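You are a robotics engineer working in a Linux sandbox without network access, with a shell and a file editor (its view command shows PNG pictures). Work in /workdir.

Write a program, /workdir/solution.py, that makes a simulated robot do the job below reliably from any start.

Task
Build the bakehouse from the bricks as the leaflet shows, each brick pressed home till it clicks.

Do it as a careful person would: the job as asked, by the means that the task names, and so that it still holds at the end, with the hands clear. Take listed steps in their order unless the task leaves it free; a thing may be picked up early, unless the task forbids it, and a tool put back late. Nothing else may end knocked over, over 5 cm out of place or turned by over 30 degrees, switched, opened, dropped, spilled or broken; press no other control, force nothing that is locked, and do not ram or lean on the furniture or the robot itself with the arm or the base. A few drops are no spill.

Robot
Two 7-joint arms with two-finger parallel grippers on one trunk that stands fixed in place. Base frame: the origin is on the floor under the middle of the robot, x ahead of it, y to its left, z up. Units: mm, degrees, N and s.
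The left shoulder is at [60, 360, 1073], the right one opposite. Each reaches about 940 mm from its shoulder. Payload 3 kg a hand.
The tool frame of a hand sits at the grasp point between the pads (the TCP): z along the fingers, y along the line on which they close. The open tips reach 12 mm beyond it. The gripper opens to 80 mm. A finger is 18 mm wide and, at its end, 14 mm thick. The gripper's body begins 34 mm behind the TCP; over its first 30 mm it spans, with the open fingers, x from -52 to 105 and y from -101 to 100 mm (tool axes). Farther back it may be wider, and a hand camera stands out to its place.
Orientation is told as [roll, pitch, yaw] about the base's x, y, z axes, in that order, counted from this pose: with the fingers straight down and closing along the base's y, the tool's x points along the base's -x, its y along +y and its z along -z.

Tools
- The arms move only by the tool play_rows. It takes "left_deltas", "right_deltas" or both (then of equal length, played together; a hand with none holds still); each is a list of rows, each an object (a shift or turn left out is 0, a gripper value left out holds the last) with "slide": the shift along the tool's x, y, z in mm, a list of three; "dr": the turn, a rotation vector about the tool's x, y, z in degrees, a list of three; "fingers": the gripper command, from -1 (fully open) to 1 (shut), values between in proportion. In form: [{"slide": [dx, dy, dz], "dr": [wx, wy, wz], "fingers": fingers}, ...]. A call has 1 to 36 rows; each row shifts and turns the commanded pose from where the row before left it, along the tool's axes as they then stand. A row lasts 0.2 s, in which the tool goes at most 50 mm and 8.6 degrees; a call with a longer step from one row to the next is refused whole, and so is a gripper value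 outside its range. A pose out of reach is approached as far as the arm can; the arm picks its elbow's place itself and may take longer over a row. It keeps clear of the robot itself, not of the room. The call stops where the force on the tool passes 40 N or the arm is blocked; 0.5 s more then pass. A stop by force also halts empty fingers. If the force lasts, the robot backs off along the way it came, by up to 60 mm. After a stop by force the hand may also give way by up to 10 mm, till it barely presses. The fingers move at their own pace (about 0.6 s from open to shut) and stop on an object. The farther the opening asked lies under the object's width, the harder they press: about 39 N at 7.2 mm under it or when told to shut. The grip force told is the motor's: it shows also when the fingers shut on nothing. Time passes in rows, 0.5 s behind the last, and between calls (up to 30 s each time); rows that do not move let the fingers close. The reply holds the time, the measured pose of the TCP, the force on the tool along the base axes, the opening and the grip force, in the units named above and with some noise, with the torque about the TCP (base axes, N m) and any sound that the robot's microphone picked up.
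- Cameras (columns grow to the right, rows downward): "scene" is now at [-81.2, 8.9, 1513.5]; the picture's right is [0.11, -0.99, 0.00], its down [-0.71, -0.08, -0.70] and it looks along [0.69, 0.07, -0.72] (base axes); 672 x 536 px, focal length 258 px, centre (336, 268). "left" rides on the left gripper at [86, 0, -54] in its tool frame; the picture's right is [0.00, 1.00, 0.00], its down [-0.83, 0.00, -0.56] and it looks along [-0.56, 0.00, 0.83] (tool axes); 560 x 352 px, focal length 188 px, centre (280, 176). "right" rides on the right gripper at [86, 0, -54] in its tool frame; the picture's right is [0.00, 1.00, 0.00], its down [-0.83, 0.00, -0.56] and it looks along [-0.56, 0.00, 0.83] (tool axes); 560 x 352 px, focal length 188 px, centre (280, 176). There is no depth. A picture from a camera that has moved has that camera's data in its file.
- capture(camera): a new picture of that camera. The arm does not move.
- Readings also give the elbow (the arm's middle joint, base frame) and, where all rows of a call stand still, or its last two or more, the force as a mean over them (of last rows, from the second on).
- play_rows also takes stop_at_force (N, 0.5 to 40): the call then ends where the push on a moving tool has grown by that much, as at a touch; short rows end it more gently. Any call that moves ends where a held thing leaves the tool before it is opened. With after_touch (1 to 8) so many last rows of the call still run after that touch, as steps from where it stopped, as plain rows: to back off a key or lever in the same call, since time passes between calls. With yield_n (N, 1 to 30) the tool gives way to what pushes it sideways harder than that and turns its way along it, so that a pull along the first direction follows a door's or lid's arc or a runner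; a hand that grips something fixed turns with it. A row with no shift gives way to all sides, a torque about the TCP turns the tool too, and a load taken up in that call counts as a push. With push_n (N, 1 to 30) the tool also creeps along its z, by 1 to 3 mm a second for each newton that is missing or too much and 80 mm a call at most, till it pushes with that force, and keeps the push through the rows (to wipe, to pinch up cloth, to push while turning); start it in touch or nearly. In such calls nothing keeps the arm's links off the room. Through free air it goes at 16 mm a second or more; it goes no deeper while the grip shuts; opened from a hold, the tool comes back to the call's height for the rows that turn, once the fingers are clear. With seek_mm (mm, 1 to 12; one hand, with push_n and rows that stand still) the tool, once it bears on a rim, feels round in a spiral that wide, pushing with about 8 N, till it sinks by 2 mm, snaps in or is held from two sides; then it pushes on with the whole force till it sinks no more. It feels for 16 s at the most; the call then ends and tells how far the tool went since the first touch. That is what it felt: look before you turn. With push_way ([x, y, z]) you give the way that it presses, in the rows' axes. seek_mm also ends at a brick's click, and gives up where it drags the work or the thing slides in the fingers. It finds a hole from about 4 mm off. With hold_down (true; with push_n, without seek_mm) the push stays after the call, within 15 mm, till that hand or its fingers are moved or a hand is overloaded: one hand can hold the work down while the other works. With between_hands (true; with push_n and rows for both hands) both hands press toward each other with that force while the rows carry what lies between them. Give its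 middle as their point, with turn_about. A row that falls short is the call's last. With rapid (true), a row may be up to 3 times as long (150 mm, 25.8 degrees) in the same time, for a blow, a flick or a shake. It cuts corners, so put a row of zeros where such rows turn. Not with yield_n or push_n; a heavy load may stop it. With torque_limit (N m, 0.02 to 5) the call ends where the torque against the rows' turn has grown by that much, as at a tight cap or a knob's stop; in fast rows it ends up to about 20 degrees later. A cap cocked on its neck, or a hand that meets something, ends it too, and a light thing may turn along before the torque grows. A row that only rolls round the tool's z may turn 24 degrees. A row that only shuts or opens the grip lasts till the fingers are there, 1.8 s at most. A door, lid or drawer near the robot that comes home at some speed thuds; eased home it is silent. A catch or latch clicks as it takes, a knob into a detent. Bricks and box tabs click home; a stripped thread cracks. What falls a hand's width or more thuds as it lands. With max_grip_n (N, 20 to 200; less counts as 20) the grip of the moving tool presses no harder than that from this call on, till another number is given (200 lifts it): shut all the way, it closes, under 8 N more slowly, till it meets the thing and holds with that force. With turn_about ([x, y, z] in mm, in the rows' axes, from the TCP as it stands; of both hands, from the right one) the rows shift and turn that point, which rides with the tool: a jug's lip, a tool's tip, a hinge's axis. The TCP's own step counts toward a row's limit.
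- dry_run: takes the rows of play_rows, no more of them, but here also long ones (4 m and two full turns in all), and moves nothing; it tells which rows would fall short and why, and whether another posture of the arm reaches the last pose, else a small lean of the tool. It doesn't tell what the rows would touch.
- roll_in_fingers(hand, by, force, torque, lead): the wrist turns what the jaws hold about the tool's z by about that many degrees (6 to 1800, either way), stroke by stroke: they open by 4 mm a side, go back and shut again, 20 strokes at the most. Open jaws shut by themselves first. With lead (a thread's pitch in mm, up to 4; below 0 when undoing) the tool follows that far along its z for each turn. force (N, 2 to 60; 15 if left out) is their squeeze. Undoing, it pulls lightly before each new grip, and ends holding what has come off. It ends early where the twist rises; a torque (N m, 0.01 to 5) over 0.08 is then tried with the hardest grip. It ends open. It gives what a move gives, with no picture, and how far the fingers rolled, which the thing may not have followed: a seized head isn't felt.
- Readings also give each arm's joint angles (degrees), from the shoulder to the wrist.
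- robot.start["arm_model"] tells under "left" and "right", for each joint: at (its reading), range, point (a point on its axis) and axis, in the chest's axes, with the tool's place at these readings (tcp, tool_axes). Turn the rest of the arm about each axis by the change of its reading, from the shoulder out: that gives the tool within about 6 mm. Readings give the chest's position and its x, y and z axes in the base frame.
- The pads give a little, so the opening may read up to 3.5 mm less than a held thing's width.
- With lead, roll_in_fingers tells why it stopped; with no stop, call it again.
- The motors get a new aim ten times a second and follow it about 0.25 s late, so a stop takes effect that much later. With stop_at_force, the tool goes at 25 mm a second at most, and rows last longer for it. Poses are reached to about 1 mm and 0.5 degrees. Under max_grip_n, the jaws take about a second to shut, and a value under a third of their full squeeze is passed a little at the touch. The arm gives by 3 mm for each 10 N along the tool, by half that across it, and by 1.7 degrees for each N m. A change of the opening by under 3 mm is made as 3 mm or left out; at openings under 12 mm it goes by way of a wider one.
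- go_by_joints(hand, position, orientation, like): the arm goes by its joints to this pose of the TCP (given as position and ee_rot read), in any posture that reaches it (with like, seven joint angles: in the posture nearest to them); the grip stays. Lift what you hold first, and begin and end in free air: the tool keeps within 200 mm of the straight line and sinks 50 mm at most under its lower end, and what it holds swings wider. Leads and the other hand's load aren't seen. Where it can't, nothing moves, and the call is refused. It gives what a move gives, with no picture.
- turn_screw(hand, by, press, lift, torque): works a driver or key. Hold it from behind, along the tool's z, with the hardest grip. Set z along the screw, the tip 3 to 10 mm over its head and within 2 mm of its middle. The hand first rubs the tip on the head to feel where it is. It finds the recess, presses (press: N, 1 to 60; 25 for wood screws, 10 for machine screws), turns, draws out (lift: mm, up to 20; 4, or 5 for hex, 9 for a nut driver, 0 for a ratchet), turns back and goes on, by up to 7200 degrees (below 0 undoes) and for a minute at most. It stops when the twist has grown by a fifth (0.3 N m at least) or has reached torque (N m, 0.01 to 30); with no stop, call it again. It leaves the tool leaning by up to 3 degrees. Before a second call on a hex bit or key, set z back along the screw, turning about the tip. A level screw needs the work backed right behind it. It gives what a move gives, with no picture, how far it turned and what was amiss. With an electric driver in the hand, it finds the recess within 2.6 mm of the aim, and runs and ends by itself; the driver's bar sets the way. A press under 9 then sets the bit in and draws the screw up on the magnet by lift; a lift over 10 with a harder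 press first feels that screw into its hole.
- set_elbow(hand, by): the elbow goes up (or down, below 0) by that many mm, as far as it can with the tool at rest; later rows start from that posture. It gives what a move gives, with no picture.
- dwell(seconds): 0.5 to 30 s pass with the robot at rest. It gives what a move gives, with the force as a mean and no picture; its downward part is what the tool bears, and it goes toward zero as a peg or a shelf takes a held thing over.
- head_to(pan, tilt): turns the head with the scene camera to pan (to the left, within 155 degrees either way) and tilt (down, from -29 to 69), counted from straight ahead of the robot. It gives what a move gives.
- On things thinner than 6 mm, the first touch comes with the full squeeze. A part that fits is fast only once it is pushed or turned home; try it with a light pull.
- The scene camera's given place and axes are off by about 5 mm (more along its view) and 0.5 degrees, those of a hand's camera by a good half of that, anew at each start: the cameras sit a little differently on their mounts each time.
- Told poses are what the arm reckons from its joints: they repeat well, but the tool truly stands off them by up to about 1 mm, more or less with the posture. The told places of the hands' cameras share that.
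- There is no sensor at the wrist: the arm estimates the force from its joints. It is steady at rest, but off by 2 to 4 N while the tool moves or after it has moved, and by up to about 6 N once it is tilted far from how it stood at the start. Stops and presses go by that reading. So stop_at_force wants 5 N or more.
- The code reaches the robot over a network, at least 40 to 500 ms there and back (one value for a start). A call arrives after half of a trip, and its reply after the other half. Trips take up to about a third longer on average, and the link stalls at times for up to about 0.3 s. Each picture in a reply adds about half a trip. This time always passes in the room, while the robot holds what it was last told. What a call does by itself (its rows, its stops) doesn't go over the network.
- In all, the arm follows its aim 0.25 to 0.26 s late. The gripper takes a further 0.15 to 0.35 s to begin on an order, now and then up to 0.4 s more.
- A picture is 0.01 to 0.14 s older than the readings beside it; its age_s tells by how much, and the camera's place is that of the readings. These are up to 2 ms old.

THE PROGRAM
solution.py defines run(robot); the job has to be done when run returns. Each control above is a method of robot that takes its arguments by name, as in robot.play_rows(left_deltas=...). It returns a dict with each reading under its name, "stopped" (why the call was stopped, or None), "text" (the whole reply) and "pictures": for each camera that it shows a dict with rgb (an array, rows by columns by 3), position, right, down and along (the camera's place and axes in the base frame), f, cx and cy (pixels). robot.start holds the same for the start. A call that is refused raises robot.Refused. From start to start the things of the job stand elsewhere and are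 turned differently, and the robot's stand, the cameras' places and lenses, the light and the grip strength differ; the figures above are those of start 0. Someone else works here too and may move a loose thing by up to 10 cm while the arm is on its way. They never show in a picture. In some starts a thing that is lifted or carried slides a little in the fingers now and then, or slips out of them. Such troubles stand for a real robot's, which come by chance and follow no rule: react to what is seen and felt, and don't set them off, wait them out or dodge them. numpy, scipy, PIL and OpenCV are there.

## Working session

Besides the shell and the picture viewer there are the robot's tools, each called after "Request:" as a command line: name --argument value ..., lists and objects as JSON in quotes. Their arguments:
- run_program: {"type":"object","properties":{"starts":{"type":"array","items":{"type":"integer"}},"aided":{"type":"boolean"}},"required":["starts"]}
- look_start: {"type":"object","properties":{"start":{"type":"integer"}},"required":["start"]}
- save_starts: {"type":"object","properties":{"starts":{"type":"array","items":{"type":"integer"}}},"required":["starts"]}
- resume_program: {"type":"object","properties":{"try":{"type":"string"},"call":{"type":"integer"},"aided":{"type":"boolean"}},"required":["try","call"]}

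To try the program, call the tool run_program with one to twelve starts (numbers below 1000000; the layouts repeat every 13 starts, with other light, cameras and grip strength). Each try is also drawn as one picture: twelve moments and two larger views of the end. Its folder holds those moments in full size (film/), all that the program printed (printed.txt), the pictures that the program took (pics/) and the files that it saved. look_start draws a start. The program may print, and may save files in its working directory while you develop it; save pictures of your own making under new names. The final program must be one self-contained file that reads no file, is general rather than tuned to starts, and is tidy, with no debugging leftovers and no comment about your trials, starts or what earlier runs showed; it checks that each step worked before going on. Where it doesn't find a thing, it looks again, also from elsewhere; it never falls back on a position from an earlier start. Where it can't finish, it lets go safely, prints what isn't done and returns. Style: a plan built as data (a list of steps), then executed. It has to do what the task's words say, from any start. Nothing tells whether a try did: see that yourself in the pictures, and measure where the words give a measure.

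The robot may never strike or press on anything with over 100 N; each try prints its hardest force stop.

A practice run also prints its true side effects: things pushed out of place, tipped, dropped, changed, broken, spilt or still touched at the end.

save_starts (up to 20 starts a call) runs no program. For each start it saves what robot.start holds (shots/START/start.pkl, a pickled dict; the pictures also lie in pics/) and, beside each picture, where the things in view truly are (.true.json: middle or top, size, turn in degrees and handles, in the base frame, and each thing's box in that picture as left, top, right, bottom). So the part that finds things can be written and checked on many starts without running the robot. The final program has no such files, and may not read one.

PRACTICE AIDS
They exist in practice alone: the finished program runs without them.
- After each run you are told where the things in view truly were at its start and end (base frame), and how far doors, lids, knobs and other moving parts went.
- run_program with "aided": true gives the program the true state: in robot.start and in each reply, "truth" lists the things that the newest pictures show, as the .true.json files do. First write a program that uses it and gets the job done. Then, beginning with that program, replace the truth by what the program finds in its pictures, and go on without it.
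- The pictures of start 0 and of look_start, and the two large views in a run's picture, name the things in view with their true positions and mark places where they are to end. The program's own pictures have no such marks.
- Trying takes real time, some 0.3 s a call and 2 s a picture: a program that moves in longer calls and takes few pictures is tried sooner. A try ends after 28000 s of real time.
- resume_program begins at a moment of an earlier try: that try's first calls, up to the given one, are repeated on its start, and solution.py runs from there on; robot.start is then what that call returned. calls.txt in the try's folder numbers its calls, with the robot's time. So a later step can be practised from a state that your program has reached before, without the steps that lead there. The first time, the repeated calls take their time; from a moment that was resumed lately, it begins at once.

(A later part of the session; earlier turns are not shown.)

```bash
cd /workdir; cat src/b_vision.py
```

```text
# ------------------------------------------------------------------------------------------
# Pictures

CAMERA_IN_TOOL = pose((86.3, 0, -54.1)) @ pose(turn=(0, 0, 90)) @ pose(turn=(-34.2, 0, 0))
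UNSEEN, TABLE, GREENISH, NEUTRAL, REDDISH, WARM = range(6)
ON_TABLE = (10, 10, 1, 0, 0, 10)
FINE = 4  # drawings are made this many times finer than the picture


def blur(image, sigma):
    return cv2.GaussianBlur(image, (0, 0), sigma)


def weighted_blur(image, weight, sigma):
    weight = weight.astype(np.float32)
    return blur(image * weight[..., None], sigma) / (blur(weight, sigma)[..., None] + 1e-12)


def disc(radius):
    return cv2.getStructuringElement(cv2.MORPH_ELLIPSE, (2 * int(radius) + 1,) * 2)


def grown(mask, radius):
    return cv2.dilate(np.uint8(mask), disc(radius)) > 0


def opened(mask, radius):
    return cv2.morphologyEx(np.uint8(mask), cv2.MORPH_OPEN, disc(radius)) > 0


def pixels_of(mask):
    return cv2.findNonZero(np.uint8(mask))[:, 0] + 0.5


def finger_pieces(width):
    """Convex pieces that cover both fingers, in the tool frame."""
    pieces = []
    for side in (-1, 1):
        def ys(inner, outer):
            return side * (width / 2 + inner), side * (width / 2 + outer)
        pieces += [corners((-9.5, 9.5), ys(0, 14.5), (-5.5, 13)),
                   np.r_[corners((-10, 10), ys(8, 15), (-5,)), corners((-12, 12), ys(17, 27), (-22,))],
                   corners((-12, 12), ys(10, 27), (-40, -19))]
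    return pieces


class View:
    """A hand camera's picture, with its pixels sorted into colour families."""

    def __init__(self, picture, mount, width):
        self.rgb = picture["rgb"].astype(np.float32)
        self.focal, self.centre = picture["f"], np.array([picture["cx"], picture["cy"]])
        self.size = np.array(self.rgb.shape[1::-1])
        axes = np.stack([picture["right"], picture["down"], picture["along"]], 1)
        self.told = pose(picture["position"], Rotation.from_matrix(axes).as_rotvec(degrees=True))
        self.tool = self.told @ inv(CAMERA_IN_TOOL)
        self.width = width
        self.use_mount(mount)
        self.sort_colours()

    def use_mount(self, mount):
        self.camera = self.told @ mount
        self.eye = self.camera[:3, 3]
        self.from_base = inv(self.camera)
        pieces = finger_pieces(self.width) + [corners((-22, 22), (-105, 105), (-45, -31))]
        self.hand = self.cover([carry(self.tool, piece) for piece in pieces], 3)

    def project(self, points):
        seen = carry(self.from_base, points)
        return seen[..., :2] / np.maximum(seen[..., 2:], 5) * self.focal + self.centre

    def on_plane(self, pixels, z):
        flat_rays = (np.asarray(pixels, float) - self.centre) / self.focal
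        rays = np.concatenate([flat_rays, np.ones_like(flat_rays[..., :1])], -1) @ self.camera[:3, :3].T
        return self.eye + rays * (z - self.eye[2]) / np.minimum(rays[..., 2:], -1e-3)

    def cover(self, pieces, margin=0):
        """The pixels that convex pieces (points in the base frame) cover."""
        mask = np.zeros(self.size[::-1], np.uint8)
        for piece in pieces:
            cv2.fillConvexPoly(mask, np.round((hull(self.project(piece)) - 0.5) * 8).astype(np.int32), 1, shift=3)
        return cv2.dilate(mask, disc(margin)) > 0

    @property
    def blind(self):
        """The pixels that tell nothing about the table: the hand, the room and the picture's rim."""
        return self.hand | grown(np.pad(self.over_table[1:-1, 1:-1] == 0, 1, constant_values=True), 1)

    def sort_colours(self):
        """The purple table top serves as the reference that takes the colour cast out. A blurred
        edge pixel goes to the table or to the part, whichever makes up most of its colour."""
        smooth = blur(self.rgb, 0.6)
        red, green, blue = np.log(smooth + 8).transpose(2, 0, 1)
        purple = ((red + blue) / 2 - green > 0.14) & (blue > green + 0.03) & (red < blue + 0.35) & ~self.hand
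        reference = np.median(smooth[purple], 0) if purple.sum() > 500 else (118, 96, 133)
        smooth = smooth / np.float32(reference) * np.float32((120, 90, 150))
        self.logs = np.log(smooth + 8)
        family = self.families(self.logs)
        other = opened(family != TABLE, 1)
        near = grown(other, 3)
        ground = weighted_blur(smooth, ~near + 1e-4 * ~other, 4)
        part = weighted_blur(smooth, other * norm(smooth - ground, axis=-1) ** 2, 1.3)
        share = ((smooth - ground) * (part - ground)).sum(-1) / (norm(part - ground, axis=-1) ** 2 + 1)
        on_top = ~grown(~other, 1) | other & (share > 0.3) | near & (share > 0.5)
        gaps = [cv2.distanceTransform(np.uint8(~opened(family == f, 2 if f == REDDISH else 1)), cv2.DIST_L2, 3)
                for f in range(GREENISH, WARM + 1)]
        self.family = np.where(on_top, GREENISH + np.argmin(gaps, 0), TABLE).astype(np.uint8)
        bare = opened(~on_top & ~self.hand, 5)
        self.over_table = np.zeros(bare.shape, np.uint8)
        if bare.any():
            cv2.fillConvexPoly(self.over_table, np.int32(hull(pixels_of(bare))), 1)

    def families(self, logs):
        a, b = self.chroma(logs)
        return np.select([logs.max(-1) < 3.6, (logs[..., 2] > 3.9) & (0.45 * a + 0.89 * b > 0.21) & (a < 0.45) & (a > -0.05), a < -0.16,
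                          (np.hypot(a, b) < 0.27) | (b > a), b > -0.45 * a], [NEUTRAL, TABLE, GREENISH, NEUTRAL, REDDISH], WARM)

    @staticmethod
    def chroma(logs):
        return logs[..., 0] - logs[..., 1] - 0.09, logs[..., 2] - logs[..., 1] - 0.13

    def colour_of(self, patch):
        """The name of a patch's colour. Glare pales it, so its most saturated pixels give the hue."""
        inner = next(core for core in (~grown(~patch, 2), ~grown(~patch, 1), patch) if core.sum() >= min(12, patch.sum()))
        ground = grown(patch, 12) & ~grown(patch, 5) & (self.family == TABLE)
        logs = self.logs[inner] - (np.median(self.logs[ground].mean(1)) if ground.any() else 4.75)
        a, b = self.chroma(logs)
        saturation = np.hypot(a, b)
        if np.percentile(saturation, 85) < 0.3:
            dark, light = np.percentile(logs.mean(1), (15, 80))
            return "white" if light > 0.37 else "black" if dark < -1.25 else "grey"
        vivid = saturation >= np.median(saturation)
        hue = np.degrees(np.median(np.arctan2(-b[vivid], a[vivid])))
        if abs(hue) > 105:
            return "green"
        if hue < 20 and np.percentile(saturation, 85) > 0.75:
            return "red"
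        if np.median(logs[:, 0]) < 0.08:
            return "brown" if hue > 0 and np.percentile(logs[:, 0], 85) > -1.0 else "black"
        return "yellow" if hue > 70 else "orange"

    def from_above(self, image, z, origin, shape, step):
        """An image laid out on the level z: columns run along x, rows along y."""
        grid = np.array([[step, 0, origin[0]], [0, step, origin[1]], [0, 0, z], [0, 0, 1]])
        lens = np.array([[self.focal, 0, self.centre[0] - 0.5], [0, self.focal, self.centre[1] - 0.5], [0, 0, 1]])
        to_pixels = lens @ self.from_base[:3] @ grid
        laid = cv2.warpPerspective(image.astype(np.float32), to_pixels, shape,
                                   flags=cv2.INTER_LINEAR | cv2.WARP_INVERSE_MAP)
        columns, rows = np.meshgrid(np.arange(shape[0]), np.arange(shape[1]))
        return laid * (to_pixels[2, 0] * columns + to_pixels[2, 1] * rows + to_pixels[2, 2] > 1)


def match_outline(view, kind, patch, hidden, guess, radius, yaw_range):
    """The place and yaw near a guessed pose at which a part's outline best covers a patch."""
    evidence = np.where(patch, 1, np.where(hidden, 0, np.where(view.family == TABLE, -1, -0.3)))
    level, middle = guess[2, 3] + kind.height / 2, guess[:2, 3]
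    step = np.clip(norm(kind.half) / 25, 1, 2)
    count = 0 if kind.form == "round" else int(yaw_range / np.clip(250 / norm(kind.half), 3, 8)) + 1
    centred = shifted(guess, -guess[:3, 3])
    turns = [flat(0, 0, 0, yaw) @ centred for yaw in np.linspace(-yaw_range, yaw_range, 2 * count + 1) * bool(count)]
    outlines = []
    for turn in turns:
        rays = carry(turn, kind.shell) + guess[:3, 3] - view.eye
        outlines.append(hull(view.eye + rays * (level - view.eye[2]) / np.minimum(rays[:, 2:], -1)) - middle)
    inner = int(min(np.abs(np.concatenate(outlines)).max(), 200) / step) + 2
    reach = int(radius / step) + 1
    laid = view.from_above(evidence, level, middle - (inner + reach) * step, (2 * (inner + reach) + 1,) * 2, step)
    best = (-np.inf, guess)
    for turn, outline in zip(turns, outlines):
        stamp = np.zeros((2 * inner + 1,) * 2, np.uint8)
        cv2.fillConvexPoly(stamp, np.round((outline / step + inner) * 8).astype(np.int32), 1, shift=3)
        scores = cv2.matchTemplate(laid, stamp.astype(np.float32), cv2.TM_CCORR)
        top = scores.max()
        if top > best[0]:
            rows, columns = np.nonzero(scores >= top - 0.002 * abs(top))
            place = middle + (np.array([columns.mean(), rows.mean()]) - reach) * step
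            best = (top, shifted(turn, (*place, guess[2, 3])))
    return best[1]


def fit_rim(view, kind, patch, hidden, guess, leeway):
    """Refines a part's pose until its outline runs along the border between a patch and the table."""
    table = (view.family == TABLE) & ~hidden & ~patch
    rim = [pixels_of(border) + half
           for border, half in (((patch[:, 1:] & table[:, :-1]) | (patch[:, :-1] & table[:, 1:]), (0.5, 0)),
                                ((patch[1:] & table[:-1]) | (patch[:-1] & table[1:]), (0, 0.5))) if border.any()]
    if sum(map(len, rim)) < 20:
        return guess
    rim = np.concatenate(rim)
    rim = rim[::len(rim) // 250 + 1]
    spread = np.diag(leeway)[np.flatnonzero(leeway)]

    def placed(values):
        change = values @ spread
        return guess @ pose(change[:3], change[3:])

    def errors(values):
        pixels = view.project(carry(placed(values), kind.shell))
        outline = pixels[cv2.convexHull(np.float32(pixels), returnPoints=False)[:, 0]]
        normals = (np.roll(outline, -1, 0) - outline)[:, ::-1] * (1, -1)
        normals /= norm(normals, axis=1, keepdims=True) + 1e-9
        outside = (rim @ normals.T - (outline * normals).sum(1)).max(1)
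        return np.r_[np.arcsinh(outside - 0.7), 2 * values]

    return placed(least_squares(errors, np.zeros(len(spread)), loss="soft_l1", x_scale=0.1, max_nfev=20, ftol=1e-4).x)


def draw(canvas, solid, placed, focal, centre, first_shade):
    """Paints a solid's shade numbers; placed is its pose in the camera frame."""
    def paint(polygons, shade):
        seen = carry(placed, polygons)
        seen = seen[seen[..., 2].min(1) > 10]
        if len(seen):
            pixels = (seen[..., :2] / seen[..., 2:] * focal + centre) * FINE - 0.5
            cv2.fillPoly(canvas, list(np.round(pixels * 16).astype(np.int32)), int(first_shade + shade), shift=4)

    eye = inv(placed)[:3, 3]
    for polygons, normal, shade in solid.faces:
        facing = (eye - polygons[:, 0]) @ normal > 0
        if facing.any():
            paint(polygons[facing], shade)
    sight = eye - solid.holes
    slip = sight[:, :2] * HOLE_DEPTH / (np.abs(sight[:, 2:]) + HOLE_DEPTH)
    shows = (norm(slip, axis=1) < 1.9 * HOLE_RADIUS) & (sight[:, 2] > 0)
    if shows.any():
        slip = slip[shows]
        angles = (np.arctan2(slip[:, 1:], slip[:, :1])
                  + np.arccos(norm(slip, axis=1, keepdims=True) / 2 / HOLE_RADIUS) * np.linspace(-1, 1, 7))
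        arc = np.stack([np.cos(angles), np.sin(angles)], -1) * HOLE_RADIUS
        floor = np.concatenate([arc, slip[:, None] - arc[:, 1:-1]], 1)
        paint(solid.holes[shows][:, None] + np.pad(floor, ((0, 0), (0, 0), (0, 1))), HOLE_FLOOR)


Fit = namedtuple("Fit", "pose information misfit")
NO_FIT = Fit(None, None, 1.0)


def fit_looks(view, group, guess, leeway, scales, hidden, behind=(), prior=None):
    """Refines the pose of a rigid group of parts until its drawing matches the picture.

    group lists (kind, pose in the group), behind lists (solid, pose in the base frame) in drawing
    order. leeway gives the spread of the six pose values about the prior (0 holds one fixed).
    The faces' colours are fitted too, and only local contrast counts, so shadows and glare do not.
    """
    leeway = np.array(leeway, float)
    free = np.flatnonzero(leeway)
    prior = guess if prior is None else prior
    points = np.concatenate([carry(at, kind.box) for kind, at in group])
    pixels = view.project(carry(guess, points))
    low = np.clip(pixels.min(0) - 12, 0, view.size - 24).astype(int)
    high = np.clip(pixels.max(0) + 12, low + 24, view.size).astype(int)
    window = np.s_[low[1]:high[1], low[0]:high[0]]
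    size = tuple(int(n) for n in high - low)
    usable = ~hidden[window]
    eye = carry(inv(guess), view.eye)
    group = sorted(group, key=lambda part: (round(part[1][2, 3]), -norm(part[1][:3, 3] - eye)))
    backdrop = np.zeros((size[1] * FINE, size[0] * FINE), np.uint8)
    for i, (solid, at) in enumerate(behind):
        draw(backdrop, solid, view.from_base @ at, view.focal, view.centre - low, 1 + i * SHADES)
    own = 1 + len(behind) * SHADES
    mm_per_pixel = norm(eye - points.mean(0)) / view.focal
    nudges = 0.6 * mm_per_pixel * np.r_[np.ones(3), np.full(3, 57.3 / norm(points, axis=1).mean())]

    def drawing(at):
        canvas = backdrop.copy()
        for i, (kind, local) in enumerate(group):
            draw(canvas, kind, view.from_base @ at @ local, view.focal, view.centre - low, own + i * SHADES)
        return canvas

    def shrunk(image):
        return cv2.resize(image, size, interpolation=cv2.INTER_AREA).astype(np.float32)

    result = Fit(guess, None, 1.0)
    for scale in scales:
        soft = np.hypot(scale, 0.6)
        canvas = drawing(result.pose)
        seen = blur(view.rgb[window], scale)
        near = cv2.dilate(shrunk(cv2.compare(canvas, own, cv2.CMP_GE)), disc(2 * scale + 2)) > 0
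        near &= usable
        if near.sum() < 40:
            return Fit(guess, None, 1.0)
        shades = np.flatnonzero(cv2.calcHist([canvas], [0], None, [256], [0, 256]))
        shares = np.stack([blur(shrunk(cv2.compare(canvas, int(s), cv2.CMP_EQ)), soft)[near] / 255 for s in shades], 1)
        kernel = (int(6 * soft + 2) | 1,) * 2
        weight = near.astype(np.float32)[..., None]

        def local_mean(image):
            def spread(values):
                return cv2.blur(cv2.blur(values, kernel), kernel).reshape(values.shape)
            return spread(image * weight) / (spread(weight) + 1e-4)

        for _ in range(2):
            weighted = shares * weight[near]
            means = weighted.T @ seen[near] / (weighted.sum(0)[:, None] + 1e-6)
            colours = np.linalg.solve(weighted.T @ shares + 0.3 * np.eye(len(shades)),
                                      weighted.T @ seen[near] + 0.3 * means)
            model = np.zeros_like(seen)
            model[near] = shares @ colours
            seen_detail, model_detail = seen - local_mean(seen), model - local_mean(model)
            gain = np.clip((local_mean(seen_detail * model_detail) + 10) / (local_mean(model_detail ** 2) + 10), 0, 3)
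            residual = seen_detail - gain * model_detail
            error = local_mean((residual ** 2).sum(-1, keepdims=True))
            weight = near[..., None] / (1 + error / (3 * np.median(error[near]) + 4))
        palette = np.zeros((256, 1, 3), np.uint8)
        palette[shades, 0] = np.clip(0.8 * colours + 20, 0, 255)
        slopes = []
        for i in free:
            nudge = np.eye(6)[i] * nudges[i] * soft
            ahead, back = (shrunk(cv2.applyColorMap(drawing(result.pose @ pose(d[:3], d[3:])), palette))
                           for d in (nudge, -nudge))
            change = blur(ahead - back, soft) / (0.8 * 2 * nudge[i])
            slopes.append((gain * (change - local_mean(change)))[near].ravel())
        slopes, weights, errors = np.array(slopes, float), np.repeat(weight[near], 3), residual[near].ravel()
        weights = weights / (np.average(errors ** 2, weights=weights) * 12 * np.pi * soft ** 2 + 1e-6)
        information = np.zeros((6, 6))
        information[np.ix_(free, free)] = (slopes * weights) @ slopes.T
        stiffness = leeway[free] ** -2
        step = np.zeros(6)
        step[free] = np.linalg.solve(information[np.ix_(free, free)] + np.diag(stiffness),
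                                     slopes @ (weights * errors) - stiffness * six(inv(prior) @ result.pose)[free])
        misfit = np.sqrt((errors ** 2).sum() / ((seen_detail[near] ** 2).sum() + 1e-6))
        result = Fit(result.pose @ pose(step[:3], step[3:]), information, misfit)
    return result


Sighting = namedtuple("Sighting", "kind pose score distance patch cut")


def patches_of(mask):
    mask = cv2.morphologyEx(np.uint8(mask), cv2.MORPH_CLOSE, disc(1))
    contours = cv2.findContours(np.uint8(opened(mask, 2)), cv2.RETR_EXTERNAL, cv2.CHAIN_APPROX_SIMPLE)[0]
    return [cv2.drawContours(np.zeros_like(mask), [contour], 0, 1, -1) > 0 for contour in contours]


def readings_of(view, patch, table, hidden):
    """The parts that would explain a patch, the best first."""
    outline = hull(view.on_plane(hull(pixels_of(patch)), table + 10))
    middle = flat(*(outline.max(0) + outline.min(0)) / 2, table)
    distance = norm(middle[:3, 3] - view.eye)
    if (not 120 < cv2.contourArea(outline) < 32000 or np.ptp(outline, axis=0).max() > 300
            or distance > 2.2 * (view.eye[2] - table)):
        return []
    colour = view.colour_of(patch)
    cut = grown(patch, 3)[hidden].any()
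    readings = [Sighting(UNKNOWN, middle, 0.65, distance, patch, cut)]
    for kind in KINDS:
        if kind.colour == colour:
            at = match_outline(view, kind, patch, hidden, middle, 14, kind.period / 2)
            at = fit_rim(view, kind, patch, hidden, at, ON_TABLE)
            drawn = view.cover([carry(at, kind.shell)])
            shown = drawn & (patch | ~hidden & (view.family == TABLE))
            whole = shown.sum() / (cv2.contourArea(hull(view.project(carry(at, kind.shell)))) + 1)
            score = (shown & patch).sum() / (shown | patch).sum() * min(1, whole + 0.12)
            readings.append(Sighting(kind, at, score, distance, patch, cut))
    return sorted(readings, key=lambda reading: -reading.score)


def sight_parts(view, table, hidden):
    """What lies on the table in one picture; a patch that no part fits is an unknown thing."""
    sightings = []
    for patch in patches_of((view.family != TABLE) & ~hidden):
        found = readings_of(view, patch, table, hidden)[:1]
        if found and found[0].score < 0.78:
            pieces = [piece for family in range(GREENISH, WARM + 1) for piece in patches_of(patch & (view.family == family))]
            split = [s for piece in pieces if len(pieces) > 1 for s in readings_of(view, piece, table, hidden)[:1]]
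            if any(s.score > found[0].score + 0.1 for s in split):
                found = split
        sightings += [s for s in found if not s.cut or s.score > 0.78 and s.kind is not ROUND]
    return sightings


def examine(view, sighting, table, hidden):
    """Fits a sighted part closely. Kinds and turns with a like outline are told apart by their looks."""
    trials = []
    for reading in readings_of(view, sighting.patch, table, hidden):
        kind = reading.kind
        if kind is not UNKNOWN and reading.score > sighting.score - 0.12:
            turns = (0, 180) if kind is ROOF else (0, 90, 180, 270) if kind is YELLOW else (0,)
            for turn in turns:
                guess = match_outline(view, kind, sighting.patch, hidden, reading.pose @ flat(0, 0, 0, turn), 12, 20)
                guess = fit_rim(view, kind, sighting.patch, hidden, guess, ON_TABLE)
                trials.append((kind, fit_looks(view, [(kind, np.eye(4))], guess, ON_TABLE, (1.4, 0.9), hidden=hidden)))
    kind, fit = min(trials, key=lambda trial: trial[1].misfit)
    return kind, fit_looks(view, [(kind, np.eye(4))], fit.pose, ON_TABLE, (0.8, 0.7), hidden=hidden)


def measure(view, group, guess, hidden, leeway, radius=15):
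    """Finds the first part of a group, with the rest on it, near a guessed pose."""
    kind = group[0][0]
    near = view.cover([carry(guess, kind.shell)])
    stuff = view.family == GREENISH if kind is BASE else view.family != TABLE
    patches = [patch for patch in patches_of(stuff & ~hidden) if (patch & near).sum() > 0.15 * patch.sum()]
    if not patches:
        return NO_FIT
    patch = np.any(patches, 0) & stuff
    outside = hidden | (view.family != TABLE) & ~patch
    rough = match_outline(view, kind, patch, outside, guess, radius, 9)
    rough = fit_rim(view, kind, patch, outside, rough, leeway)
    return fit_looks(view, group, rough, leeway, (2.4, 1.8, 1.3, 0.9, 0.7, 0.7), hidden=hidden, prior=guess)
```

```bash
cd /workdir; cat src/c_arm.py src/d_map.py
```

```text
# ------------------------------------------------------------------------------------------
# The arms

DOWN = pose(turn=(0, 180, 0))
OPEN, SHUT, TIP = 80.0, 0.0, 12.5
ROW_SHIFT, ROW_TURN, ROWS_PER_CALL = 40.0, 8.0, 36


class Trouble(Exception):
    """A move or a check failed; the step may be tried again."""


def hand_pose(xyz, yaw, tilt=0.0):
    """At yaw 0 the camera is on the robot's side of the fingers; a tilt raises the camera."""
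    return flat(*xyz, yaw) @ pose(turn=(0, tilt, 0)) @ DOWN


def heading(tool):
    return np.degrees(np.arctan2(-tool[1, 0] - tool[0, 1], tool[1, 1] - tool[0, 0]))


def yaw_and_lean(tool):
    """Splits a hand's orientation into a turn about the vertical and a lean in the turned axes."""
    return heading(tool), six(flat(0, 0, 0, -heading(tool)) @ tool @ DOWN)[3:]


class Arm:
    """One arm with its gripper and its camera. aim is the pose that it was last told."""

    WRIST_REACH, ROLL_MIDDLE, ROLL_RANGE = 705.0, -45.0, 152.0

    def __init__(self, robot, side):
        self.robot, self.side = robot, side
        self.sign = 1 if side == "left" else -1
        self.shoulder = np.add(robot.start["chest position"], (60, 360 * self.sign, 0))
        self.mount = np.eye(4)
        self.reply = robot.start
        self.aim = self.tool

    @property
    def tool(self):
        turn = Rotation.from_euler("xyz", self.reply[self.side + "_ee_rot"], degrees=True)
        return pose(self.reply[self.side + "_position"], turn.as_rotvec(degrees=True)) @ DOWN

    @property
    def width(self):
        return self.reply[self.side + "_width"]

    @property
    def clicked(self):
        return any("heard" in line and "click" in line for line in self.reply["text"].splitlines())

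    def azimuth(self, points):
        return np.degrees(np.arctan2(points[..., 1] - self.shoulder[1], points[..., 0] - self.shoulder[0]))

    def roll(self, tool, shifts=0):
        """How far the last joint stands from the middle of its range."""
        return wrap(self.sign * (heading(tool) - self.azimuth(tool[:3, 3] + shifts)) - self.ROLL_MIDDLE)

    def spare_reach(self, tool, shifts=0):
        flange = tool[:3, 3] + shifts - 207 * tool[:3, 2] - self.shoulder
        along = flange @ tool[:3, 2]
        return self.WRIST_REACH - np.hypot(np.sqrt((flange ** 2).sum(-1) - along ** 2) - 88, along)

    def reaches(self, tool, shifts=0, spare=0):
        """Whether the arm can take a pose, or that pose under each of several shifts."""
        return (self.spare_reach(tool, shifts) >= spare) & (abs(self.roll(tool, shifts)) <= self.ROLL_RANGE - spare / 2)

    def drawn_in(self, tool):
        """The pose, shifted toward the shoulder if it lies beyond reach."""
        inward = np.r_[(self.shoulder - tool[:3, 3])[:2], 0]
        while self.spare_reach(tool) < 0:
            tool = shifted(tool, 3 * inward / norm(inward))
        return tool

    def way(self, start, goal, step=ROW_SHIFT):
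        """Poses from start to goal, one a row, turning the way that the last joint allows."""
        (yaw, lean), (_, last_lean) = yaw_and_lean(start), yaw_and_lean(goal)
        swing = self.azimuth(goal[:3, 3]) - self.azimuth(start[:3, 3])
        turn = self.sign * (self.roll(goal) - self.roll(start)) + swing
        shift = goal[:3, 3] - start[:3, 3]
        count = int(max(norm(shift) / step, np.hypot(turn, norm(last_lean - lean)) / ROW_TURN)) + 1
        return [flat(*(start[:3, 3] + s * shift), yaw + s * turn) @ pose(turn=lean + s * (last_lean - lean)) @ DOWN
                for s in np.arange(1, count + 1) / count]

    def play(self, poses, width=None, **options):
        """Runs through poses, one a row; tells whether the hand ended where it was aimed."""
        rows = []
        for goal in poses[:ROWS_PER_CALL]:
            step = six(inv(self.aim) @ goal).round(3)
            rows.append({"slide": step[:3].tolist(), "dr": step[3:].tolist()})
            self.aim = goal
        if width is not None:
            rows[0]["fingers"] = float(np.clip(1 - width / 40, -1, 1))
        self.reply = self.robot.play_rows(**{self.side + "_deltas": rows}, **options)
        off = six(inv(self.aim) @ self.tool)
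        if self.reply["stopped"] or norm(off[:3]) > 2.5 or norm(off[3:]) > 1.5:
            self.aim = self.tool
            return False
        return True

    def move(self, *goals, width=None, step=ROW_SHIFT):
        """Goes through free air by way of the goals; falling a little short is made up for once."""
        poses = []
        for goal in goals:
            poses += self.way(poses[-1] if poses else self.aim, goal, step)
        for first in range(0, len(poses), ROWS_PER_CALL):
            batch = poses[first:first + ROWS_PER_CALL]
            if self.play(batch, width):
                continue
            if not self.reply["stopped"] and norm(self.aim[:3, 3] - batch[-1][:3, 3]) < 40:
                self.play(self.way(self.aim, batch[-1], step))
            if self.reply["stopped"] or norm(six(inv(batch[-1]) @ self.tool)) > 6:
                raise Trouble(f"the {self.side} hand didn't get where it was sent")

    def feel(self, goal, force=6):
        """Goes slowly toward a goal; tells whether the hand touched something on the way."""
        self.play(self.way(self.aim, goal, 3), stop_at_force=force)
        return bool(self.reply["stopped"])

    def push_down(self, force, poses):
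        self.play(poses, push_n=force, push_way=(-self.aim[2, :3]).tolist())

    def set_fingers(self, width):
        self.play([self.aim], width)

    def look(self):
        return View(self.robot.capture(camera=self.side)["pictures"][self.side], self.mount, self.width)
# ------------------------------------------------------------------------------------------
# What is on the table

HAND_BODY = [corners((-22, 22), (-102, 102), (-100, -33)), corners((-53, -20), (-17, 17), (-80, -41)),
             corners((20, 106), (-15, 15), (-100, -46)), corners((-55, 55), (-55, 55), (-220, -100))]
HAND_AXES = np.array([(1, 0, 0), (0, 1, 0), (0, 0, 1), (0, 0.8, 0.6), (0, -0.8, 0.6)])


def hand_pieces(width):
    return np.array(finger_pieces(width) + HAND_BODY)


def footprint(kind, at):
    return hull(carry(at, kind.box))


def distance_between(one, other):
    """The distance between two convex polygons, at least; below 0 where they overlap."""
    edges = np.concatenate([polygon - np.roll(polygon, 1, 0) for polygon in (one, other)])
    normals = edges[:, ::-1] * (1, -1) / (norm(edges, axis=1, keepdims=True) + 1e-9)
    a, b = one @ normals.T, other @ normals.T
    return np.maximum(a.min(0) - b.max(0), b.min(0) - a.max(0)).max()


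class Obstacles:
    """Things as convex columns, which a hand that comes from above has to stay clear of."""

    def __init__(self, things):
        things = list(things) or [(UNKNOWN, flat(0, 0, -1e4))]
        self.points = np.array([carry(at, kind.column) for kind, at in things])
        self.axes = np.array([np.r_[at[:3, :3].T, [at[:3, :3] @ kind.slant]] for kind, at in things])
        self.own = np.einsum("npi,nai->nap", self.points, self.axes)

    def gaps(self, tool, pieces):
        """Each obstacle's least distance from pieces that ride with the tool."""
        def apart(a, b):
            return np.maximum(a.min(-1) - b.max(-1), b.min(-1) - a.max(-1)).max(-1)

        pieces = carry(tool, pieces)
        hand_axes = HAND_AXES @ tool[:3, :3].T
        by_hand = apart((hand_axes @ pieces.transpose(0, 2, 1))[:, None], hand_axes @ self.points.transpose(0, 2, 1))
        by_own = apart(self.axes @ pieces.transpose(0, 2, 1)[:, None], self.own)
        return np.maximum(by_hand, by_own).min(0)

    def gap(self, tool, pieces):
        return self.gaps(tool, pieces).min()


class Slab:
    """A strip of what stands leaning back beyond the free table top: the leaflet."""

    column = np.array([(x, y, z) for y in (-20, 20)
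                       for x, z in ((0, -200), (400, -200), (400, 300), (120, 300), (0, 0))], float)
    slant = np.array([-300, 0, 120]) / np.hypot(300, 120)


class Item:
    """Something loose on the table, with what the pictures so far took it for."""

    def __init__(self, sighting):
        self.votes, self.best = Counter(), {}
        self.add(sighting)

    def add(self, sighting):
        merit = (sighting.score - 0.6) * (300 / sighting.distance) ** 2 * (0.15 if sighting.cut else 1)
        self.votes[sighting.kind] += merit
        if merit > 0.6 * self.best.get(sighting.kind, (0,))[0]:
            self.best[sighting.kind] = (merit, sighting.pose)
        self.kind = max(self.votes, key=self.votes.get)
        self.pose = self.best[self.kind][1]

    def settle(self, kind, at, weight=2.0):
        """Takes a close measurement, which outweighs the sightings so far."""
        self.votes = Counter({other: 0.3 * votes for other, votes in self.votes.items()})
        self.votes[kind] += max(self.votes.values()) + weight
        self.kind, self.pose, self.best[kind] = kind, at, (weight, at)

    @property
    def footprint(self):
        return footprint(self.kind, self.pose)


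class TableMap:
    """The table's height, where its top has been seen, and the loose things on it."""

    CORNER, CELL, SHAPE = np.array([300.0, -900.0]), 5.0, (200, 360)

    def __init__(self, height):
        self.height = height
        self.top = np.zeros(self.SHAPE[::-1], np.uint8)
        self.items = []

    def cells(self, points):
        return np.int32(np.round((points - self.CORNER) / self.CELL))

    def note(self, view, covered):
        """Brings the map up to date with a picture; returns each item with its sighting in it."""
        hidden = view.blind | covered
        bare = (view.family == TABLE) & ~hidden
        laid = view.from_above(opened(bare, 3), self.height, self.CORNER, self.SHAPE, self.CELL)
        reach = cv2.circle(np.zeros_like(self.top), self.cells(view.eye[:2]).tolist(),
                           int(2.5 * (view.eye[2] - self.height) / self.CELL), 1, -1)
        self.top |= (laid > 0.9) & (reach > 0)
        for item in list(self.items):
            core = view.cover([carry(item.pose, corners((-5, 5), (-5, 5), (2, min(item.kind.height, 9))))])
            if (core & bare).sum() > max(5, 0.7 * core.sum()):
                self.items.remove(item)
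        seen = {}
        for sighting in sight_parts(view, self.height, hidden):
            outline = footprint(sighting.kind, sighting.pose)
            middle = sighting.pose[:2, 3]
            same = [item for item in self.items if item not in seen and distance_between(item.footprint, outline) < -6]
            if same:
                item = min(same, key=lambda item: norm(item.pose[:2, 3] - middle))
                item.add(sighting)
            else:
                item = Item(sighting)
                self.items.append(item)
            seen[item] = sighting
        for item in seen:
            self.drop_doubles(item)
        return {item: sighting for item, sighting in seen.items() if item in self.items}

    def drop_doubles(self, item):
        """Of two items in one place, the one with less support goes."""
        for other in list(self.items):
            if other is not item and item in self.items and distance_between(item.footprint, other.footprint) < -12:
                self.items.remove(min(item, other, key=lambda one: one.votes[one.kind]))

    def known_top(self):
        """The table top, with the gaps that things on it leave closed."""
        top = self.top.copy()
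        for item in self.items:
            cv2.fillConvexPoly(top, self.cells(item.footprint), 1)
        return cv2.morphologyEx(top, cv2.MORPH_CLOSE, disc(7))

    def backdrop(self):
        """Slabs along the far end of the known top."""
        top, slabs = self.known_top(), []
        for row in range(0, self.SHAPE[1], 8):
            filled = np.r_[top[row:row + 8].all(0), False]
            if filled.sum() > 20:
                first = np.argmax(filled)
                x, y = self.CORNER + self.CELL * np.array([first + np.argmin(filled[first:]), row + 3.5])
                slabs.append((Slab, flat(x, y, self.height)))
        return slabs
```

```bash
cd /workdir; cat src/e_planner.py; cat simplan.py; cat dev.py
```

```text
# ------------------------------------------------------------------------------------------
# Deciding what to do next

Grip = namedtuple("Grip", "hand tilt cost")
Pick = namedtuple("Pick", "cost arm start grip")
Carry = namedtuple("Carry", "arm item hand start goal step")
Drag = namedtuple("Drag", "arm item hand width shift")
FINGER_ROOM, MOAT = 4.5, 22.0
TIP_GAP = {ORANGE: 2.5, BEAM: 1.0, ROOF: 3.0, YELLOW: 3.0}


def opening(kind):
    return 2 * (kind.half[1] + FINGER_ROOM)


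def tip_drop(tilt):
    """How far the lowest edge of tilted finger tips lies under the TCP."""
    return TIP * np.cos(np.radians(tilt)) + 9 * np.sin(np.radians(tilt))


@lru_cache(None)
def grips_of(kind):
    """Hand poses in a part's frame. The fingers close across its width, their tips above the studs it will sit on."""
    grips = []
    itself = Obstacles([(kind, np.eye(4))])
    slope = kind.form == "slope"
    offsets = (0,) if kind is ROUND else (0, -24, 24) if kind.half[0] > 40 else (0, -4, 4)
    for turn, tilt, offset in product((0, 180) if slope else (0,), (0, 15, 25, 35, 45), offsets):
        gap = min(TIP_GAP.get(kind, 6.5), 3 if tilt > 15 else np.inf)
        hand = hand_pose((offset - 4 * slope, 0, gap + tip_drop(tilt)), turn, tilt)
        if itself.gap(hand, np.array(HAND_BODY)) > 1.5:
            grips.append(Grip(hand, tilt, tilt / 10 + abs(offset) / 6))
    return grips


def backed_off(hand):
    """The pose from which the hand takes its last look at what it will grip."""
    return hand @ pose((0, 0, -55))


class Planner:
    """Knows the table and the house so far, and picks the next carry or drag."""

    def __init__(self, arms, table):
        self.arms, self.table = arms, table
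        self.base = None
        self.built = []

    @property
    def remaining(self):
        return PLAN[len(self.built):]

    @property
    def loose(self):
        return [item for item in self.table.items if item is not self.base]

    def house(self, base, steps):
        return [(step.kind, base @ step.at) for step in steps]

    def obstacles(self, without=None, base=None, steps=None):
        things = [(item.kind, item.pose) for item in self.loose if item is not without] + self.table.backdrop()
        if self.base and without is not self.base:
            base = self.base.pose if base is None else base
            things += [(BASE, base)] + self.house(base, self.built if steps is None else steps)
        return Obstacles(things)

    def candidates(self, kind):
        """The items that may be of a kind, the likeliest first."""
        def belief(item):
            return item.votes[kind] / (sum(item.votes.values()) + 0.1)

        return sorted((item for item in self.loose if item.votes[kind] > 0), key=lambda item: -belief(item))

    def step_for(self, item):
        return next((step for step in self.remaining if step.kind is item.kind), None)

    @staticmethod
    @lru_cache(None)
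    def fittings(index):
        """For each grip that clears the house at a step: its cost, and the part's and the hand's pose on the plate."""
        step = PLAN[index]
        house = Obstacles((earlier.kind, earlier.at) for earlier in PLAN[:index])
        pieces = hand_pieces(opening(step.kind))
        result = {}
        for grip in grips_of(step.kind):
            if grip.tilt <= 15 and abs(grip.hand[0, 3]) < 10:
                for at in step.kind.stances(step.at):
                    gap = house.gap(at @ grip.hand, pieces)
                    if gap > 2.5:
                        result.setdefault(id(grip), []).append((8 / gap, at, at @ grip.hand))
        return result

    def picks(self, kind, at, obstacles):
        """The ways in which a part that lies at a pose can be gripped, the best first."""
        picks, pieces = [], hand_pieces(opening(kind))
        for start, grip in product(kind.stances(at), grips_of(kind)):
            hand = start @ grip.hand
            arms = [arm for arm in self.arms if arm.reaches(hand) and arm.reaches(backed_off(hand))]
            gap = obstacles.gap(hand, pieces) if arms else 0
            for arm in arms if gap > 1 else ():
                stay = min(norm(six(inv(arm.aim) @ backed_off(hand))) / 100, 0.8)
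                strain = max(0, 1 - arm.spare_reach(hand) / 20) + (arm.roll(hand) / arm.ROLL_RANGE) ** 6
                picks.append(Pick(grip.cost + 5 / gap + stay + 0.5 * strain, arm, start, grip))
        return sorted(picks, key=lambda pick: pick.cost)

    def direct(self, item, at, step, base, steps):
        """The carry from a pose straight to a step's place, if there is one."""
        fittings = self.fittings(next(i for i, other in enumerate(PLAN) if other is step))
        best = (np.inf, None)
        for pick in self.picks(step.kind, at, self.obstacles(item, base, steps)):
            for cost, goal, hand in fittings.get(id(pick.grip), ()):
                hand = base @ hand
                if pick.cost + cost < best[0] and pick.arm.reaches(hand):
                    cost += pick.cost + (pick.arm.roll(hand) / pick.arm.ROLL_RANGE) ** 4
                    if cost < best[0]:
                        best = (cost, Carry(pick.arm, item, pick.start @ pick.grip.hand, pick.start, goal, step))
        return best[1]

    def placers(self, index, base, shifts=0, spare=0):
        """For each arm, whether it reaches a step's place."""
        hands = [hand for options in self.fittings(index).values() for _, _, hand in options]
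        return np.array([np.any([arm.reaches(base @ hand, shifts, spare) for hand in hands], 0) for arm in self.arms])

    def in_the_way(self, item, shift):
        """The other things that lie on an item's way, or too near where it ends."""
        goal = item.footprint + shift[:2]
        way = hull(np.r_[item.footprint, goal])
        return [other for other in self.loose if other is not item and (
            distance_between(other.footprint, goal) < MOAT - 8 * (not shift.any())
            or shift.any() and distance_between(other.footprint, way) < 8)]

    def on_the_top(self, outline, shifts):
        """For each shift, whether an outline lies well within the table top."""
        inside = cv2.distanceTransform(self.table.known_top(), cv2.DIST_L2, 3) * self.table.CELL
        cells = np.clip(self.table.cells(outline + shifts[:, None, :2]), 0, np.subtract(self.table.SHAPE, 1))
        return inside[cells[..., 1], cells[..., 0]].min(1) > 20

    def site_shift(self):
        """Where to the base plate is best slid so that the arms can build on it with the fewest extra moves."""
        shifts = np.array([(x, y, 0) for x in range(-300, 101, 20) for y in range(-400, 401, 20)], float)
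        moved = shifts.any(1)
        cost = np.where(moved & ~self.on_the_top(self.base.footprint, shifts), np.inf, moved + norm(shifts, axis=1) / 300)
        taken = []
        for index in range(len(self.built), len(PLAN)):
            can = self.placers(index, self.base.pose, shifts, 14 * moved)
            item = next((item for item in self.candidates(PLAN[index].kind) if item not in taken), None)
            taken.append(item)
            far = np.array([norm(item.pose[:2, 3] - arm.shoulder[:2]) if item else 0 for arm in self.arms])
            extra = (far > 770) * (1.0 if far.min() < 770 else 0.5 * (far > far.min()))
            cost += np.where(can, extra[:, None], np.inf).min(0)
        best = (np.inf, None)
        for i in np.argsort(cost):
            if cost[i] >= best[0]:
                break
            total = cost[i] + len(self.in_the_way(self.base, shifts[i]))
            if total < best[0]:
                best = (total, shifts[i])
        return best[1]

    def spots(self, item, site):
        """Free poses on the table for a part, the nearest first; they keep clear of the plate and its way."""
        others = [other.footprint for other in self.loose if other is not item]
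        plate = footprint(BASE, site)
        zones = [(outline, 26) for outline in others] + [(plate, 50), (hull(np.r_[plate, self.base.footprint]), 24)]
        free = self.table.known_top()
        for outline, _ in zones:
            cv2.fillConvexPoly(free, self.table.cells(outline), 0)
        room = cv2.distanceTransform(free, cv2.DIST_L2, 3)[::3, ::3] * self.table.CELL
        rows, columns = np.nonzero(room > 22 + min(item.kind.half))
        places = self.table.CORNER + 3 * self.table.CELL * np.c_[columns, rows]
        cost = norm(places - item.pose[:2, 3], axis=1) - 2 * np.minimum(room[rows, columns], 35 + max(item.kind.half))
        nearest = np.min([norm(places - arm.shoulder[:2], axis=1) for arm in self.arms], 0)
        for i in np.argsort(cost):
            for turn in (0, 30, -30, 60, -60, 90, -90, 135, -135, 180) if 480 < nearest[i] < 745 else ():
                at = flat(*places[i], self.table.height, yaw_of(item.pose) + turn)
                outline = footprint(item.kind, at)
                if all(distance_between(outline, zone) > margin for zone, margin in zones):
                    yield at

    def set_aside(self, item, site, picks=None, avoid=None):
        """A carry to a free spot: one from which the part can be built in later, if there is any."""
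        step, obstacles = self.step_for(item), self.obstacles(item)
        picks = self.picks(item.kind, item.pose, obstacles) if picks is None else picks
        if not picks:
            return None
        index = next((i for i, other in enumerate(PLAN) if other is step), None)
        placers = [arm for arm, can in zip(self.arms, self.placers(index, site)) if can] if step else self.arms
        pieces, fallback, tries = hand_pieces(opening(item.kind)), None, 0
        for at in self.spots(item, site):
            near = any(norm(at[:2, 3] - arm.shoulder[:2]) < 755 for arm in placers)
            if (fallback and not near) or (avoid is not None and distance_between(footprint(item.kind, at), avoid) < 24):
                continue
            for pick in picks[:12]:
                goal = at @ inv(item.pose) @ pick.start
                hand = goal @ pick.grip.hand
                if pick.arm.reaches(hand, spare=6) and obstacles.gap(hand, pieces) > 5:
                    move = Carry(pick.arm, item, pick.start @ pick.grip.hand, pick.start, goal, None)
                    if step is None or near and self.direct(item, at, step, site, PLAN[:index]):
                        return move
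                    fallback, tries = fallback or move, tries + near
                    break
            if tries > 150:
                break
        return fallback

    def drag(self, item, shift):
        """A way to slide an item by pressing the finger tips on it."""
        if item is self.base:
            width, points = 56, [(u, v) for u in (0, -40, 40) for v in (0, -28, 28)]
            things = self.house(item.pose, self.built)
        else:
            width, points = SHUT, [(8 - item.kind.half[0] if item.kind.form == "slope" else 0, 0)]
            things = []
        pieces, others, own = hand_pieces(width), self.obstacles(item), Obstacles(things)
        best = (np.inf, None)
        for arm, point, tilt, yaw in product(self.arms, points, (0, 15, 25, 35, 45), range(0, 360, 30)):
            place = carry(item.pose, (*point, item.kind.height + STUD_HEIGHT + tip_drop(tilt)))
            hand = hand_pose(place, yaw_of(item.pose) + yaw, tilt)
            tips = carry(inv(item.pose) @ hand, [(0, side * (width / 2 + 7), 0) for side in (-1, 1)])
            cost = (tilt / 15 + norm(point) / 30 + (arm.roll(hand) / arm.ROLL_RANGE) ** 4
                    + min(norm(six(inv(arm.aim) @ backed_off(hand))) / 100, 0.8))
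            if (cost < best[0] and (item is not self.base or (abs(tips[:, :2]) < np.subtract(BASE.half, 6)).all())
                    and arm.reaches(hand, np.array([0 * shift, shift]), 4).all() and arm.reaches(backed_off(hand))
                    and own.gap(hand, pieces) > 4
                    and all(others.gap(shifted(hand, s * shift), pieces) > 2 for s in np.linspace(0, 1, 9))):
                best = (cost, Drag(arm, item, hand, width, shift))
        return best[1]

    def bring_nearer(self, item, site):
        """Slides a part that no grip reaches toward the robot, or first clears its way."""
        options = []
        for angle, length in product(range(105, 256, 15), (40, 60, 80, 110)):
            shift = length * np.array([np.cos(np.radians(angle)), np.sin(np.radians(angle)), 0])
            way = hull(np.r_[item.footprint, item.footprint + shift[:2]])
            if (distance_between(way, self.base.footprint) > 10 and self.on_the_top(item.footprint, shift[None])[0]
                    and any(min(pick.arm.spare_reach(pick.start @ pick.grip.hand), 10) == 10
                            for pick in self.picks(item.kind, shifted(item.pose, shift), Obstacles([])))):
                blockers = self.in_the_way(item, shift)
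                options.append((len(blockers), length, angle, shift, blockers, way))
        for _, _, _, shift, blockers, way in sorted(options, key=lambda option: option[:3]):
            move = self.set_aside(blockers[0], site, avoid=way) if blockers else self.drag(item, shift)
            if move:
                return move
        return None

    def move_away(self, item, site):
        """Any move that gets a part toward a better spot: a carry, clearing its neighbours, or a drag."""
        move = self.set_aside(item, site)
        if move is None and self.picks(item.kind, item.pose, Obstacles(self.table.backdrop())):
            around = sorted((other for other in self.loose if other is not item),
                            key=lambda other: distance_between(other.footprint, item.footprint))
            near = [other for other in around if distance_between(other.footprint, item.footprint) < 75]
            room = footprint(UNKNOWN, item.pose @ np.diag([3.0, 3.0, 1, 1]))
            move = next(filter(None, (self.set_aside(other, site, avoid=room) for other in near)), None)
        return move or self.bring_nearer(item, site)

    def next_move(self, item):
        """The next thing to do toward building an item in as the next step."""
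        shift = self.site_shift()
        if shift is None:
            return None
        site = shifted(self.base.pose, shift)
        blockers = self.in_the_way(self.base, shift)
        blockers.sort(key=lambda other: min(norm(other.pose[:3, 3] - arm.aim[:3, 3]) for arm in self.arms))
        move = next(filter(None, (self.move_away(other, site) for other in blockers)), None)
        if move or shift.any():
            return move or self.drag(self.base, shift)
        step, after = self.remaining[0], PLAN[:len(self.built) + 1]
        for other in self.loose:
            if (other is not item and self.step_for(other) and distance_between(other.footprint, self.base.footprint) < 110
                    and not self.picks(other.kind, other.pose, self.obstacles(other, steps=after))):
                move = move or self.set_aside(other, site)
        return move or self.direct(item, item.pose, step, site, self.built) or self.move_away(item, site)
from dev import *
class FakeRobot:
    def __init__(s,st): s.start=st
def world(s,rng=None):
    st=pickle.load(open(f'shots/{s}/start.pkl','rb'));r=FakeRobot(st)
    arms=[Arm(r,x) for x in('left','right')];m=TableMap(740)
    for c in ('left','right'):
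        v=View(st['pictures'][c],np.eye(4),80);m.note(v,v.hand)
    m.items=[]
    for t in truth(s):
        m.items.append(Item(Sighting(TN[t['name']],flat(*t['centre'][:2],740,t['yaw']),0.9,300,None,False)))
    top=m.known_top();rows=np.flatnonzero(top.any(1));first=np.median([np.argmax(top[r]) for r in rows[20:-20]]).astype(int)
    m.top[rows[0]:rows[-1],first:m.cells(np.array([935.,0]))[0]]=1
    p=Planner(arms,m);p.base=[i for i in m.items if i.kind is BASE][0]
    if rng is not None:
        for _ in range(3):
            it=m.items[rng.integers(15)] if _ else p.base
            for k in range(50):
                d=rng.uniform(-70,70,2);new=shifted(it.pose,(*d,0))@flat(0,0,0,rng.uniform(-180,180) if it is not p.base or k<25 else 0)
                f=footprint(it.kind,new)
                if f[:,0].min()>560 and f[:,0].max()<935 and all(distance_between(f,o.footprint)>8 for o in m.items if o is not it): it.pose=new;break
    return p
def sim(s,rng=None,verbose=False):
    p=world(s,rng);log=[];t0=time.time()
    while p.remaining and len(log)<45:
        step=p.remaining[0];item=p.candidates(step.kind)[0]
        mv=p.next_move(item)
        if mv is None: log.append('STUCK '+step.kind.name);break
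        a=mv.arm;tilt=round(norm(yaw_and_lean(mv.hand)[1]))
        for o in p.arms: o.aim=hand_pose((450,420*o.sign,1000),0)
        if isinstance(mv,Drag):
            mv.item.pose=shifted(mv.item.pose,mv.shift);log.append(f"{a.side[0]}DRAG:{mv.item.kind.name[:9]}/{tilt}>{mv.item.pose[0,3]:.0f},{mv.item.pose[1,3]:.0f}");a.aim=shifted(mv.hand,mv.shift)
        elif mv.step:
            p.table.items.remove(mv.item);p.built.append(step);log.append(a.side[0].upper()+(f'/{tilt}' if tilt else ''));a.aim=p.base.pose@mv.goal@inv(mv.start)@mv.hand
        else:
            d=norm(mv.goal[:2,3]-mv.start[:2,3]);mv.item.pose=mv.goal;log.append(f"{a.side[0]}:{mv.item.kind.name[:9]}/{tilt}/{d:.0f}");a.aim=mv.goal@inv(mv.start)@mv.hand
    print(s,len(log),f'{time.time()-t0:.0f}s',' '.join(log),flush=True)
if __name__=='__main__':
    for s in range(int(sys.argv[1]),int(sys.argv[2])): sim(s,np.random.default_rng(s) if s>12 else None)
import glob,pickle,json,time,sys
exec(''.join(open(f).read() for f in sorted(glob.glob('/workdir/src/[a-y]_*.py'))))
np.set_printoptions(precision=2,suppress=True,linewidth=170)
TN={'green base plate':BASE,'orange two-by-two building plate':ORANGE,'grey two-by-two brick':GREY,'white two-by-six arch brick':ARCH,'white two-by-two brick':WHITE,'brown two-by-eight building plate':BEAM,'red two-by-two brick':RED,'red two-by-three sloped brick':ROOF,'black two-by-two brick':BLACK,'brown two-by-two brick':BROWN,'white round brick':ROUND,'yellow two-by-two sloped brick':YELLOW}
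def truth(s):
    d={}
    for c in ['scene','left','right']:
        for t in json.load(open(f'/workdir/shots/{s}/pics/000_{c}.true.json'))['things']: d[(t['name'],tuple(t['centre']))]=t
    return [t for t in d.values() if t['name'] in TN]
FC=np.array([(0,0,0),(150,80,120),(0,180,0),(200,200,200),(0,0,255),(0,160,255)],np.uint8)
def overlay(view,parts=(),sc=1,fam=False,col=(0,255,255)):
    im=FC[view.family] if fam else view.rgb[...,::-1].astype(np.uint8).copy()
    im=cv2.resize(im,None,fx=sc,fy=sc,interpolation=cv2.INTER_NEAREST if fam else cv2.INTER_CUBIC)
    for c in cv2.findContours(view.hand.astype(np.uint8),cv2.RETR_LIST,cv2.CHAIN_APPROX_SIMPLE)[0]: cv2.polylines(im,[((c+.5)*sc).astype(np.int32)],True,(255,200,0),1)
    for kind,at in parts:
        eye=carry(inv(at),view.eye)
        for P,n,sh in kind.faces:
            if sh in (6,7,8,9,11): continue
            for p in P[(eye-P[:,0])@n>0]: cv2.polylines(im,[np.round((view.project(carry(at,p))*sc-.5)*16).astype(np.int32)],True,col,1,cv2.LINE_AA,4)
    return np.ascontiguousarray(im[::-1,::-1])
def tile(ims,cols,name='/workdir/pics/a.png'):
    h=max(i.shape[0] for i in ims);w=max(i.shape[1] for i in ims)
    ims=[np.pad(i,((0,h-i.shape[0]),(0,w-i.shape[1]),(0,0))) for i in ims]
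    while len(ims)%cols: ims.append(ims[0]*0)
    cv2.imwrite(name,np.vstack([np.hstack(ims[i:i+cols]) for i in range(0,len(ims),cols)]))
```

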